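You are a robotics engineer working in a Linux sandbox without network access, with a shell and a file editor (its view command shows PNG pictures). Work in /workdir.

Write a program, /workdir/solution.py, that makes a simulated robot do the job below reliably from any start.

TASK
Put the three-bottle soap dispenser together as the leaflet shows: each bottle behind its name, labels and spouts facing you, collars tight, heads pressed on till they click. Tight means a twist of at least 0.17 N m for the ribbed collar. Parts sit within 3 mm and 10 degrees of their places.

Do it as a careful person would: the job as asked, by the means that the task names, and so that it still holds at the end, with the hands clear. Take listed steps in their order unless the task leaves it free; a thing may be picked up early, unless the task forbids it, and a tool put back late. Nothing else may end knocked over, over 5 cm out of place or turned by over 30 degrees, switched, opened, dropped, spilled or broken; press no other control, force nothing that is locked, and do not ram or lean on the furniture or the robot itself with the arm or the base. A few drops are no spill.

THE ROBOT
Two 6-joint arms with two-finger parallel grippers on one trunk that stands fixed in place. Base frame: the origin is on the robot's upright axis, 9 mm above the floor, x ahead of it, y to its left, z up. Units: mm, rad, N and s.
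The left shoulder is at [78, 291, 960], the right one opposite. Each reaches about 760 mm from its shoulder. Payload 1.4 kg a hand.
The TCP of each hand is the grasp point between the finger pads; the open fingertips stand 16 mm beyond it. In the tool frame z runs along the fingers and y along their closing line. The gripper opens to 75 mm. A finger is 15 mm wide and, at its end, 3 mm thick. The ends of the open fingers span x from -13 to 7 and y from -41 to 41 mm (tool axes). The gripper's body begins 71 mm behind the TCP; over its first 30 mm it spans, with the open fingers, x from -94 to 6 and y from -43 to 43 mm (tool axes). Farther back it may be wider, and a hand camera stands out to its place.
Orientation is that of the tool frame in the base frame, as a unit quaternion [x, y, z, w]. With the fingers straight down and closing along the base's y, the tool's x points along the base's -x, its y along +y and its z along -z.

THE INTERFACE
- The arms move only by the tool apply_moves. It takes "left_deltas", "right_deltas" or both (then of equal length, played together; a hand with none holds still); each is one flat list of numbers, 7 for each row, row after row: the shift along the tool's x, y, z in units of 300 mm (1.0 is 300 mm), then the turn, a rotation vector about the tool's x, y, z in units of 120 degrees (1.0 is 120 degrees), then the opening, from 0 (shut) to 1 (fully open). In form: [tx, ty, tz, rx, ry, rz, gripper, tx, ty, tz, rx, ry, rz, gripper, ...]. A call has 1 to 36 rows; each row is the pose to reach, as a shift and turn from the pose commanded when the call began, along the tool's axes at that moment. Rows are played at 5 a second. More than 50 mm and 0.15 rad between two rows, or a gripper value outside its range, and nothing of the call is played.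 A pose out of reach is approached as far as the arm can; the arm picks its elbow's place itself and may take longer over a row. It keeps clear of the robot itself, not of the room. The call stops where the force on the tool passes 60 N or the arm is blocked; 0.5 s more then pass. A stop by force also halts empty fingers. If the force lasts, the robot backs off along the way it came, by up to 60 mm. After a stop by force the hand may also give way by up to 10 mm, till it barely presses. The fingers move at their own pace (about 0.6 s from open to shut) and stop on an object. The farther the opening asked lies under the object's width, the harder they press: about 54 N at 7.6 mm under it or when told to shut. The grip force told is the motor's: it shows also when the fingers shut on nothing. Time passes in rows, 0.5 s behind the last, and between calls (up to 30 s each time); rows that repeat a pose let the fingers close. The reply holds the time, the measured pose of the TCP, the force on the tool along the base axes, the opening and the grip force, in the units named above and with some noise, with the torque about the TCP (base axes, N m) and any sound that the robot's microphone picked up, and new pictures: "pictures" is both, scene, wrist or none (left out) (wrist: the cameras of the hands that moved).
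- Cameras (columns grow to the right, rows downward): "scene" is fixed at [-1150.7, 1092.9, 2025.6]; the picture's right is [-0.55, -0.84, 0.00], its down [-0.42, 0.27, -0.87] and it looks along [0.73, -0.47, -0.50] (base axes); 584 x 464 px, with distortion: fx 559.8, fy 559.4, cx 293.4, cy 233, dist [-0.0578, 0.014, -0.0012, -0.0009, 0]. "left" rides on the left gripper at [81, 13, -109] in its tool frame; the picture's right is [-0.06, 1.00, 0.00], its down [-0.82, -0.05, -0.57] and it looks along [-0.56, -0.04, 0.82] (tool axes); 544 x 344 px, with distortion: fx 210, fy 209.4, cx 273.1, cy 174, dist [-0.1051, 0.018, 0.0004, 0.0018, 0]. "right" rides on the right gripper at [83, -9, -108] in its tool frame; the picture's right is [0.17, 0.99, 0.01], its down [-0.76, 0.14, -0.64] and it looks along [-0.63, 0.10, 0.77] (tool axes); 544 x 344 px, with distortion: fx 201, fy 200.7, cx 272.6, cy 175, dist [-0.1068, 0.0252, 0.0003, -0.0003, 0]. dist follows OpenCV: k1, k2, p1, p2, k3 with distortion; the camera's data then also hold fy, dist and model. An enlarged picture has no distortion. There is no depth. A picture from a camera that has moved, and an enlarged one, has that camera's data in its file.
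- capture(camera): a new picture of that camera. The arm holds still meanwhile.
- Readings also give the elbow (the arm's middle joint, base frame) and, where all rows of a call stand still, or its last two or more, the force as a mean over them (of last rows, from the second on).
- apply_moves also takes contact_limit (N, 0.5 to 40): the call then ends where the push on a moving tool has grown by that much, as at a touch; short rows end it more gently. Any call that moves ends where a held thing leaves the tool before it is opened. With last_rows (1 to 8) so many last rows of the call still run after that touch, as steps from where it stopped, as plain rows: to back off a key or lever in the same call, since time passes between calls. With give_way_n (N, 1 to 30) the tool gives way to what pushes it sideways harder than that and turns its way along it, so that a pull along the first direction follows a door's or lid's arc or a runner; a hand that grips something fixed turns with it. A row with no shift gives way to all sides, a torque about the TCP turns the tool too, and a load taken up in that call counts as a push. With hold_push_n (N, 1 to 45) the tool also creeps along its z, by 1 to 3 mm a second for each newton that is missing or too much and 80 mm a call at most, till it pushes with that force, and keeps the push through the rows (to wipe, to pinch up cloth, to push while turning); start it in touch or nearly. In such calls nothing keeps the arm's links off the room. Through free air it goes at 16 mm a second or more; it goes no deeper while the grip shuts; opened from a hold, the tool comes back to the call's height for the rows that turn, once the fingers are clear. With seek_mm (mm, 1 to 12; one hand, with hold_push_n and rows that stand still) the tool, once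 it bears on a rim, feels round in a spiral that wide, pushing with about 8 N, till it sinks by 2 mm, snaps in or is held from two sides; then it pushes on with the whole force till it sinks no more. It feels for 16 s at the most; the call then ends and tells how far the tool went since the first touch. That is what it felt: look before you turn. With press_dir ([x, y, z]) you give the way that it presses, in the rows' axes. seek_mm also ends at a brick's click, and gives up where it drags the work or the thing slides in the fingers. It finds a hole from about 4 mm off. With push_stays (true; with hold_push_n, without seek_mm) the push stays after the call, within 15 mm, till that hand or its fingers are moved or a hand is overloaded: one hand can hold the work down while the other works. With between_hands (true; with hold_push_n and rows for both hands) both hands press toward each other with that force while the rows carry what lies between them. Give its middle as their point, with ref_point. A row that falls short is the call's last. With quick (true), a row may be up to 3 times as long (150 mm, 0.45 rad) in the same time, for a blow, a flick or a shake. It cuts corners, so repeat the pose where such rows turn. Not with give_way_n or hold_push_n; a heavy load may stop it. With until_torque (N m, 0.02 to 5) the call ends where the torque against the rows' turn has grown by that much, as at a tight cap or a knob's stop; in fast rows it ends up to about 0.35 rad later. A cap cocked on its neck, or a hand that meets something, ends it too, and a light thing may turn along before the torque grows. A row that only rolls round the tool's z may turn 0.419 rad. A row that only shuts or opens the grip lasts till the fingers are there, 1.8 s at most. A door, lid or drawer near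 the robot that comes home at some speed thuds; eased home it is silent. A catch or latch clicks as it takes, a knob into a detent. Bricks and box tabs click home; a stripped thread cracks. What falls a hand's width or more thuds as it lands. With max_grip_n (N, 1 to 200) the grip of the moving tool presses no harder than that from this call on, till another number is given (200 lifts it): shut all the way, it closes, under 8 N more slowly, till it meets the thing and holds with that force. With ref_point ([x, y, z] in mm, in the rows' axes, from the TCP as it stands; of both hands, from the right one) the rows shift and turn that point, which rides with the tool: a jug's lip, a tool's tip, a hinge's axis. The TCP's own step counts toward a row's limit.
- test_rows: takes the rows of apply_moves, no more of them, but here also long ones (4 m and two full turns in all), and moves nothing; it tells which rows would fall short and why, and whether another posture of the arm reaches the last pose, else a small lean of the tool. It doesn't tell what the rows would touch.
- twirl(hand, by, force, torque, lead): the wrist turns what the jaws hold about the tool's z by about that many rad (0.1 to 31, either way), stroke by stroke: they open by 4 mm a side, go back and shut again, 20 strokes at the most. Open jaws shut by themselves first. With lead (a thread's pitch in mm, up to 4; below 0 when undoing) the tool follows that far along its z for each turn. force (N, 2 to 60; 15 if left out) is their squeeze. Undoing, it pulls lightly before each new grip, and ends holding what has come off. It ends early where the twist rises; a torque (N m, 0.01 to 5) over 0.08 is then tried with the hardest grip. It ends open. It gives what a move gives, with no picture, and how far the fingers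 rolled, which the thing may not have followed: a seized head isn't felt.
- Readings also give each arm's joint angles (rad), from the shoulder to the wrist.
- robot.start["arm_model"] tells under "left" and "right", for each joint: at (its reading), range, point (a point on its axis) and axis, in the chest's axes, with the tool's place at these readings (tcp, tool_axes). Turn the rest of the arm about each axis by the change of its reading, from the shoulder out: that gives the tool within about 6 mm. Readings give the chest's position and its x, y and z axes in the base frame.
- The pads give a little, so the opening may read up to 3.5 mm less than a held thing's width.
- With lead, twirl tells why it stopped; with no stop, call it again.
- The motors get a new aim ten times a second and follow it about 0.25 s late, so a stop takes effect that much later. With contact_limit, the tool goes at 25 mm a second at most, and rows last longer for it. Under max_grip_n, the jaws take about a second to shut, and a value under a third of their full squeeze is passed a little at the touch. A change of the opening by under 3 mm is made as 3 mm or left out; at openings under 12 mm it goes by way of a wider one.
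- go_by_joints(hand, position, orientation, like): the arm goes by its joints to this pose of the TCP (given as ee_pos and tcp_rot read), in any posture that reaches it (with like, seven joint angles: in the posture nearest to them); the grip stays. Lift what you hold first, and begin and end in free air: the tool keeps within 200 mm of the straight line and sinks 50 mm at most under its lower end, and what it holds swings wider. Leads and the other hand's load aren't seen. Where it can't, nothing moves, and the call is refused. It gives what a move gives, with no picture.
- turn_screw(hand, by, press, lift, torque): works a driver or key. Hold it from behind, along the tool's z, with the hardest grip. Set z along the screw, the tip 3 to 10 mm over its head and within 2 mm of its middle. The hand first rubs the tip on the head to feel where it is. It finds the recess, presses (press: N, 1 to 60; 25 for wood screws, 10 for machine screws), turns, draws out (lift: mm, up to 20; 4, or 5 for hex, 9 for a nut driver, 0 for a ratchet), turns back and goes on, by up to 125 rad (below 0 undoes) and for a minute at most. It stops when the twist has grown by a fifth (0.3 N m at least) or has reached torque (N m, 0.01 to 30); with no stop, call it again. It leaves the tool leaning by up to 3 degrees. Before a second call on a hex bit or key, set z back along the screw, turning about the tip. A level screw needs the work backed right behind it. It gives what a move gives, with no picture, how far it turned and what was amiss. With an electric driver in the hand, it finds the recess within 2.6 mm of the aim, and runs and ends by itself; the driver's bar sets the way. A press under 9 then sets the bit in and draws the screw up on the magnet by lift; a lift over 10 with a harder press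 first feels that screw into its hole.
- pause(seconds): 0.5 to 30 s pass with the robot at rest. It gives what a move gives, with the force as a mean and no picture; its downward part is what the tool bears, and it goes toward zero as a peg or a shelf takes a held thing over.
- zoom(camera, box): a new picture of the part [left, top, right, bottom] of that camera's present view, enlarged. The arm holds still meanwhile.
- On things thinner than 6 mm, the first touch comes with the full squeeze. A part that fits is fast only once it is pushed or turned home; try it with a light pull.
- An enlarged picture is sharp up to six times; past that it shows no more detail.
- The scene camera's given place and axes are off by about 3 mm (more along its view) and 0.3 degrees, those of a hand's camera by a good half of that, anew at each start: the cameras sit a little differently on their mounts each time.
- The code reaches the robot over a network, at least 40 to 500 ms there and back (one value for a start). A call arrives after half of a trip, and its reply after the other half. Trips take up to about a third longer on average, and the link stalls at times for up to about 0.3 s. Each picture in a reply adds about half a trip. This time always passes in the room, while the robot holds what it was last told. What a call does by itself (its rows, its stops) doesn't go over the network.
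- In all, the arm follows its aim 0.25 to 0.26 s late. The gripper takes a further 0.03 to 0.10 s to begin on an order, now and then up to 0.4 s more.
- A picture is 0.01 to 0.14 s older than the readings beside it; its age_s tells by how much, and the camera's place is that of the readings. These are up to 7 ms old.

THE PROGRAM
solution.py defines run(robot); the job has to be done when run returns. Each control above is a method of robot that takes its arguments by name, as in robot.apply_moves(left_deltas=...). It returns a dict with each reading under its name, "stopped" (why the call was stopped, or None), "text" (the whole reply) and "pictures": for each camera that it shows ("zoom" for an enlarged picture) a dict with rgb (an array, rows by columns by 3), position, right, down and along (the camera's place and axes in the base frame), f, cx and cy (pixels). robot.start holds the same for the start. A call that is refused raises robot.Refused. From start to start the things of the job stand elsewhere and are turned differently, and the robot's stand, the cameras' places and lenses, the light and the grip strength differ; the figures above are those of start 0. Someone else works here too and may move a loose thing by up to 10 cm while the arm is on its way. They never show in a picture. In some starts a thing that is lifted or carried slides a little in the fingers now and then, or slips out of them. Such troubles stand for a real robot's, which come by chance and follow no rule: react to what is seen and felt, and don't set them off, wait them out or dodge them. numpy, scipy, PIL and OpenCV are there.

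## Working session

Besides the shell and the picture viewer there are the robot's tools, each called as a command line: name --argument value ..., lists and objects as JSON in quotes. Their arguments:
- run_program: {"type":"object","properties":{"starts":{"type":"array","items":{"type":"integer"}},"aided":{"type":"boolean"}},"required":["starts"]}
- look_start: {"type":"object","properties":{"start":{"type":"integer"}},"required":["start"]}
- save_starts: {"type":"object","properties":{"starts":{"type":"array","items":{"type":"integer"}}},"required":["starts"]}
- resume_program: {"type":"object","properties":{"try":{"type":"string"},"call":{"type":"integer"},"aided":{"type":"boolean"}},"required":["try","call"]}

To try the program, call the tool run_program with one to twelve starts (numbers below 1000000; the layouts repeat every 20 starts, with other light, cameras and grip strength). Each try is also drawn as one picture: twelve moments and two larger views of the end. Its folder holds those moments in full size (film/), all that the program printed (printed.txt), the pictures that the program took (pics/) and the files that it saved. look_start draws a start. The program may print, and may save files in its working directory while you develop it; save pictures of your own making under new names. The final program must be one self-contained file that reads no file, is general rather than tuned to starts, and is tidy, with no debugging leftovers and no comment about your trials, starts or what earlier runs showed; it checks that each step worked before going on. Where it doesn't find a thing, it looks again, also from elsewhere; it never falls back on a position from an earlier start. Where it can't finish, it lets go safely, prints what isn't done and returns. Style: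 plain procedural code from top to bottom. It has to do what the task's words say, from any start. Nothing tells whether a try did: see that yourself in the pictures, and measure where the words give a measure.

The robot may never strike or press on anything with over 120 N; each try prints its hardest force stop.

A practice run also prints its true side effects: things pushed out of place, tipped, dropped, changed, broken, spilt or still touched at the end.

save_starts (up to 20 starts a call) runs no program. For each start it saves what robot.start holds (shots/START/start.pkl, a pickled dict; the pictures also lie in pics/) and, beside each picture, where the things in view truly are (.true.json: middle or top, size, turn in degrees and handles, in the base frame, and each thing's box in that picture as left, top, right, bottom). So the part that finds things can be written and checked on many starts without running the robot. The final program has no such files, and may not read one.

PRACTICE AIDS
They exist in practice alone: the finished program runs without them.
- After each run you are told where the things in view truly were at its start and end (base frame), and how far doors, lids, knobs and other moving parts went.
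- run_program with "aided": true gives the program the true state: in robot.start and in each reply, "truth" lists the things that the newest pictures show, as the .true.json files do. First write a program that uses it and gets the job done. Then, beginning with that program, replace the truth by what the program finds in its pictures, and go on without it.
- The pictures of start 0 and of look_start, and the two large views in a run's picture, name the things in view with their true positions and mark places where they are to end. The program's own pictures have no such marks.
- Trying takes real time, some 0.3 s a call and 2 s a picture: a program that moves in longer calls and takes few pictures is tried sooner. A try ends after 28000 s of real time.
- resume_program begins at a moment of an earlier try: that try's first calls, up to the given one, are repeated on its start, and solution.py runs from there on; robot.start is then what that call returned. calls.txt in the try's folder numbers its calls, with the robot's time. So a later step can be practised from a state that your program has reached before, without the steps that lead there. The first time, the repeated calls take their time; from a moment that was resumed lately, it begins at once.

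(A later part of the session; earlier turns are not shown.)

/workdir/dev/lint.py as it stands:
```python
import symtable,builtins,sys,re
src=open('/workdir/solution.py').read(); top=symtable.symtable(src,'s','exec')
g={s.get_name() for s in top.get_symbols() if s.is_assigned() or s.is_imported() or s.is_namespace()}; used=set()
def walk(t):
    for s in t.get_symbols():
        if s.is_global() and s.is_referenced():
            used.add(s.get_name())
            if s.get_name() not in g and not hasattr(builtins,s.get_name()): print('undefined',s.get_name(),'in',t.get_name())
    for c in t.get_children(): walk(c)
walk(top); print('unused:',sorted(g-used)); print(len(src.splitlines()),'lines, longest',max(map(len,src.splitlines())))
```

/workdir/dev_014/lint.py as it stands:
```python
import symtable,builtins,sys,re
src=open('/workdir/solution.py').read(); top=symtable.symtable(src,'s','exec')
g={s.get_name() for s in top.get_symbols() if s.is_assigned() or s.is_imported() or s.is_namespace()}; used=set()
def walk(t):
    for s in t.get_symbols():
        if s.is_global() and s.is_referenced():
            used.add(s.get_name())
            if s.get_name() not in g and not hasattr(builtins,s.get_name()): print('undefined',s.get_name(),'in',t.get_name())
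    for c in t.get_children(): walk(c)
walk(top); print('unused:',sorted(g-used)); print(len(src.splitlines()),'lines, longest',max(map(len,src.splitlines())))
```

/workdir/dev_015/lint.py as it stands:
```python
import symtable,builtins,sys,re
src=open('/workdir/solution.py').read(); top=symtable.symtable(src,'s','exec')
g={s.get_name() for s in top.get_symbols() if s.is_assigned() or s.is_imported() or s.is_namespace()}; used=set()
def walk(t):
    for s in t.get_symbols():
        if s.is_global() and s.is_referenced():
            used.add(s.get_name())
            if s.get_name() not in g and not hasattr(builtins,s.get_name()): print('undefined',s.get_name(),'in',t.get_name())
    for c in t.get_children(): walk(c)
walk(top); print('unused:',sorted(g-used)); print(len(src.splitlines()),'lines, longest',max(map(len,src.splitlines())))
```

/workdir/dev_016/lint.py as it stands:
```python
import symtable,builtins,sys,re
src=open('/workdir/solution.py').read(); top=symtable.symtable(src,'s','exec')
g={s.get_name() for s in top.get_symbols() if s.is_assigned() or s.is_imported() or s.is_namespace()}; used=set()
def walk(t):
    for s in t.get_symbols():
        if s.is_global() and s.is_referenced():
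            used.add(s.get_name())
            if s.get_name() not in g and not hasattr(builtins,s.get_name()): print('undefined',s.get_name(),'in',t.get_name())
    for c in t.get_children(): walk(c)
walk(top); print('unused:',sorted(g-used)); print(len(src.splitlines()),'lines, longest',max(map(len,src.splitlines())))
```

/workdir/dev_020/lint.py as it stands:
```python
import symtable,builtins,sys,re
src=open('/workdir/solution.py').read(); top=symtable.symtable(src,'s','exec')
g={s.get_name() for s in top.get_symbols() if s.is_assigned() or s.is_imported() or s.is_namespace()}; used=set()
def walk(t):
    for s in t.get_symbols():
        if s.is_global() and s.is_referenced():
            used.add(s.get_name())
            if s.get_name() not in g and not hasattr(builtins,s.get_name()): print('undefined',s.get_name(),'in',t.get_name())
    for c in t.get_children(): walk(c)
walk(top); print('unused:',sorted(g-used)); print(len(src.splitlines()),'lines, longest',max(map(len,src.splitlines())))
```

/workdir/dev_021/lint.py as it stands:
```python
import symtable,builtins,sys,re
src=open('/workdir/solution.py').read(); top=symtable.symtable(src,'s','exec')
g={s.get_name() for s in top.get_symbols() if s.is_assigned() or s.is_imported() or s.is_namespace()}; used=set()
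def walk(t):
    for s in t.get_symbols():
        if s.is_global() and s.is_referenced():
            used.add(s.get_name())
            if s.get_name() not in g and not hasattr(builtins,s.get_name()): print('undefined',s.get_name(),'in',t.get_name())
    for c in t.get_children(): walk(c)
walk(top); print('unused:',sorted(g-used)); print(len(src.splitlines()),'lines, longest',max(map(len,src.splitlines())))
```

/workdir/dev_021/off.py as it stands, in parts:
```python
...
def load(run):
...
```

```bash
cd /workdir && cmp solution.py tmp/final_023.py && cmp solution.py runs/024_start1059/solution.py && echo "final file = tested file"; python3 dev/lint.py; grep -n -i -E "#dev|truth|open\(|pickle|note\(|trial|start [0-9]" solution.py; cp -r dev dev_024; python3 - <<'E'
import glob, json, numpy as np, cv2
mid={1021:(498,-37,825),1024:(469,81,818),1026:(509,103,826),1027:(471,165,819),1028:(532,79,816),1029:(346,379,827),1030:(505,89,817),1032:(475,63,811),1033:(485,228,817),1035:(514,73,814),1037:(311,425,814),1038:(483,8,819),1040:(479,122,809),1042:(524,67,814),1043:(534,65,823),1045:(458,296,818),1051:(491,53,815),1054:(518,29,818),1056:(507,4,809),1059:(480,39,831)}
tiles=[]
for s,c in mid.items():
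    d=glob.glob(f'runs/02[34]_start{s}')[0]; c=np.array(c,float)+[0,0,15]
    best=None
    fs=sorted(f for f in glob.glob(d+'/pics/*.json') if 'left' in f or 'right' in f)[-2:]
    for f in fs:
        j=json.load(open(f)); v=c-j['position']; z=v@j['along']
        if z<=0: continue
        score=-abs(v[2])/np.linalg.norm(v)
        if best is None or score>best[0]: best=(score,f,j,v,z)
    _,f,j,v,z=best; F=j.get('f',j.get('fx'))
    u,w=j['cx']+F*(v@j['right'])/z, j['cy']+F*(v@j['down'])/z; r=F*150/z
    M=np.array([[160/r,0,160-160*u/r],[0,160/r,130-160*w/r]])
    t=cv2.warpAffine(cv2.imread(f[:-4]+'png'),M,(320,260),flags=cv2.INTER_CUBIC); cv2.putText(t,str(s),(4,18),0,0.6,(0,255,255),2); tiles.append(t)
cv2.imwrite('tmp/fronts_024.png',np.vstack([np.hstack(tiles[i:i+5]) for i in range(0,20,5)]))
E
```

```text
final file = tested file
unused: ['run']
1922 lines, longest 120
```

View /workdir/tmp/fronts_024.png

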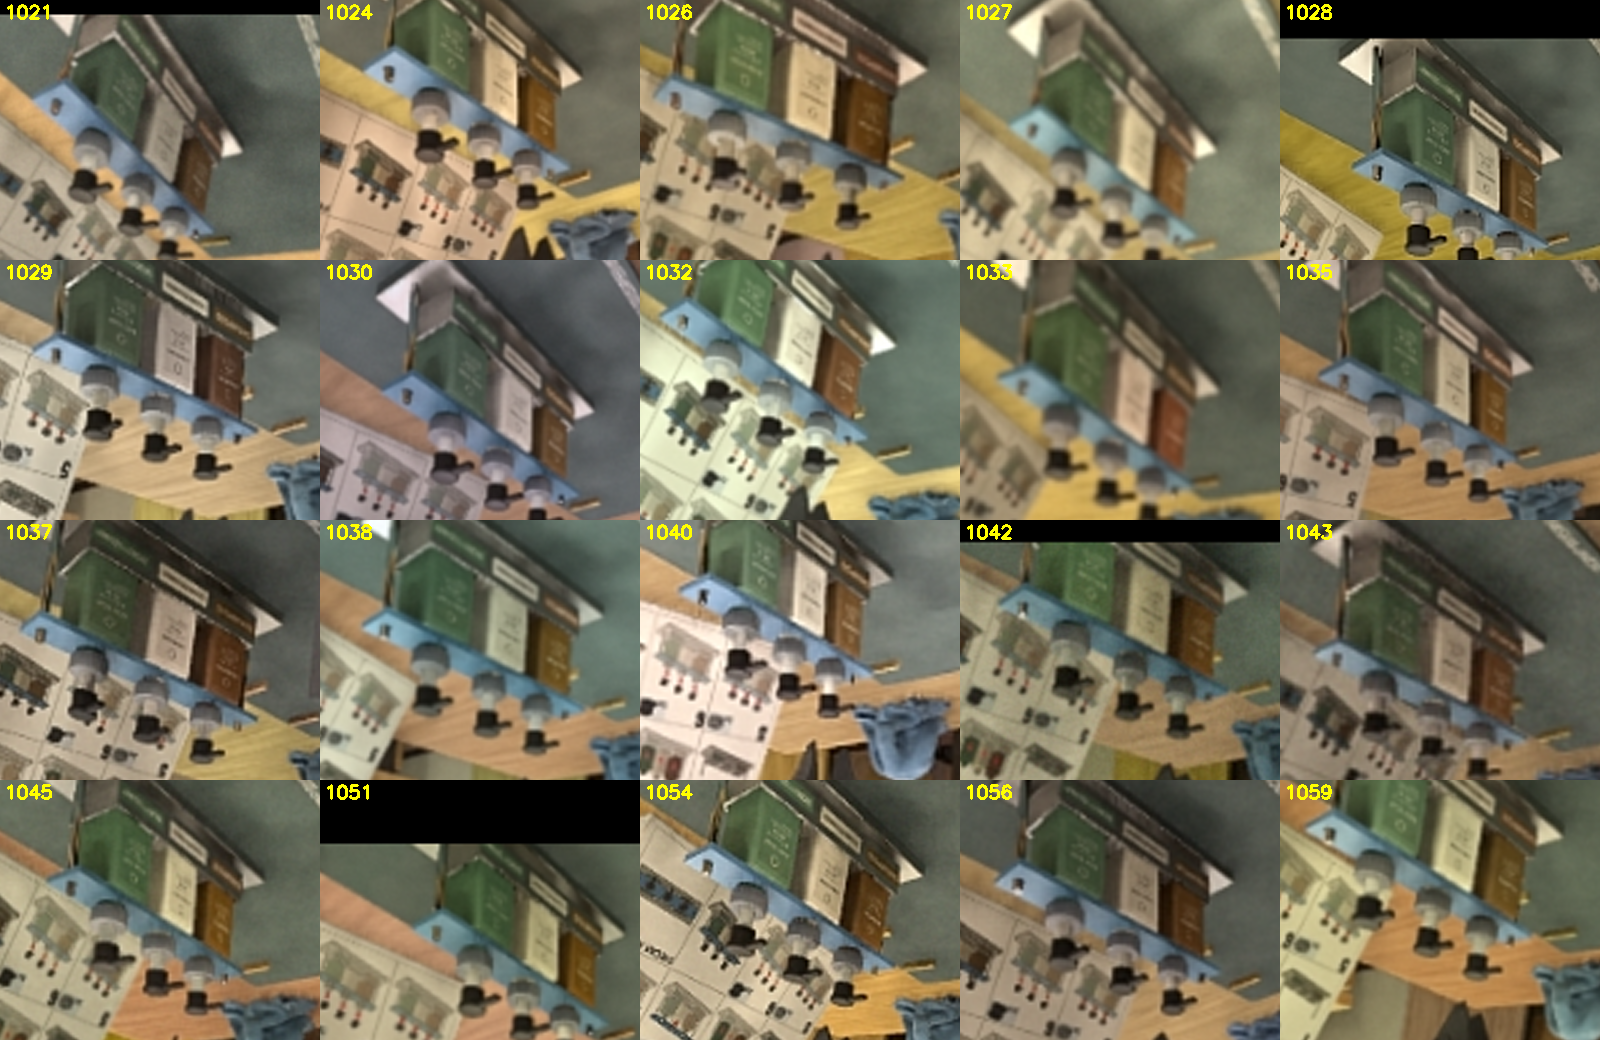

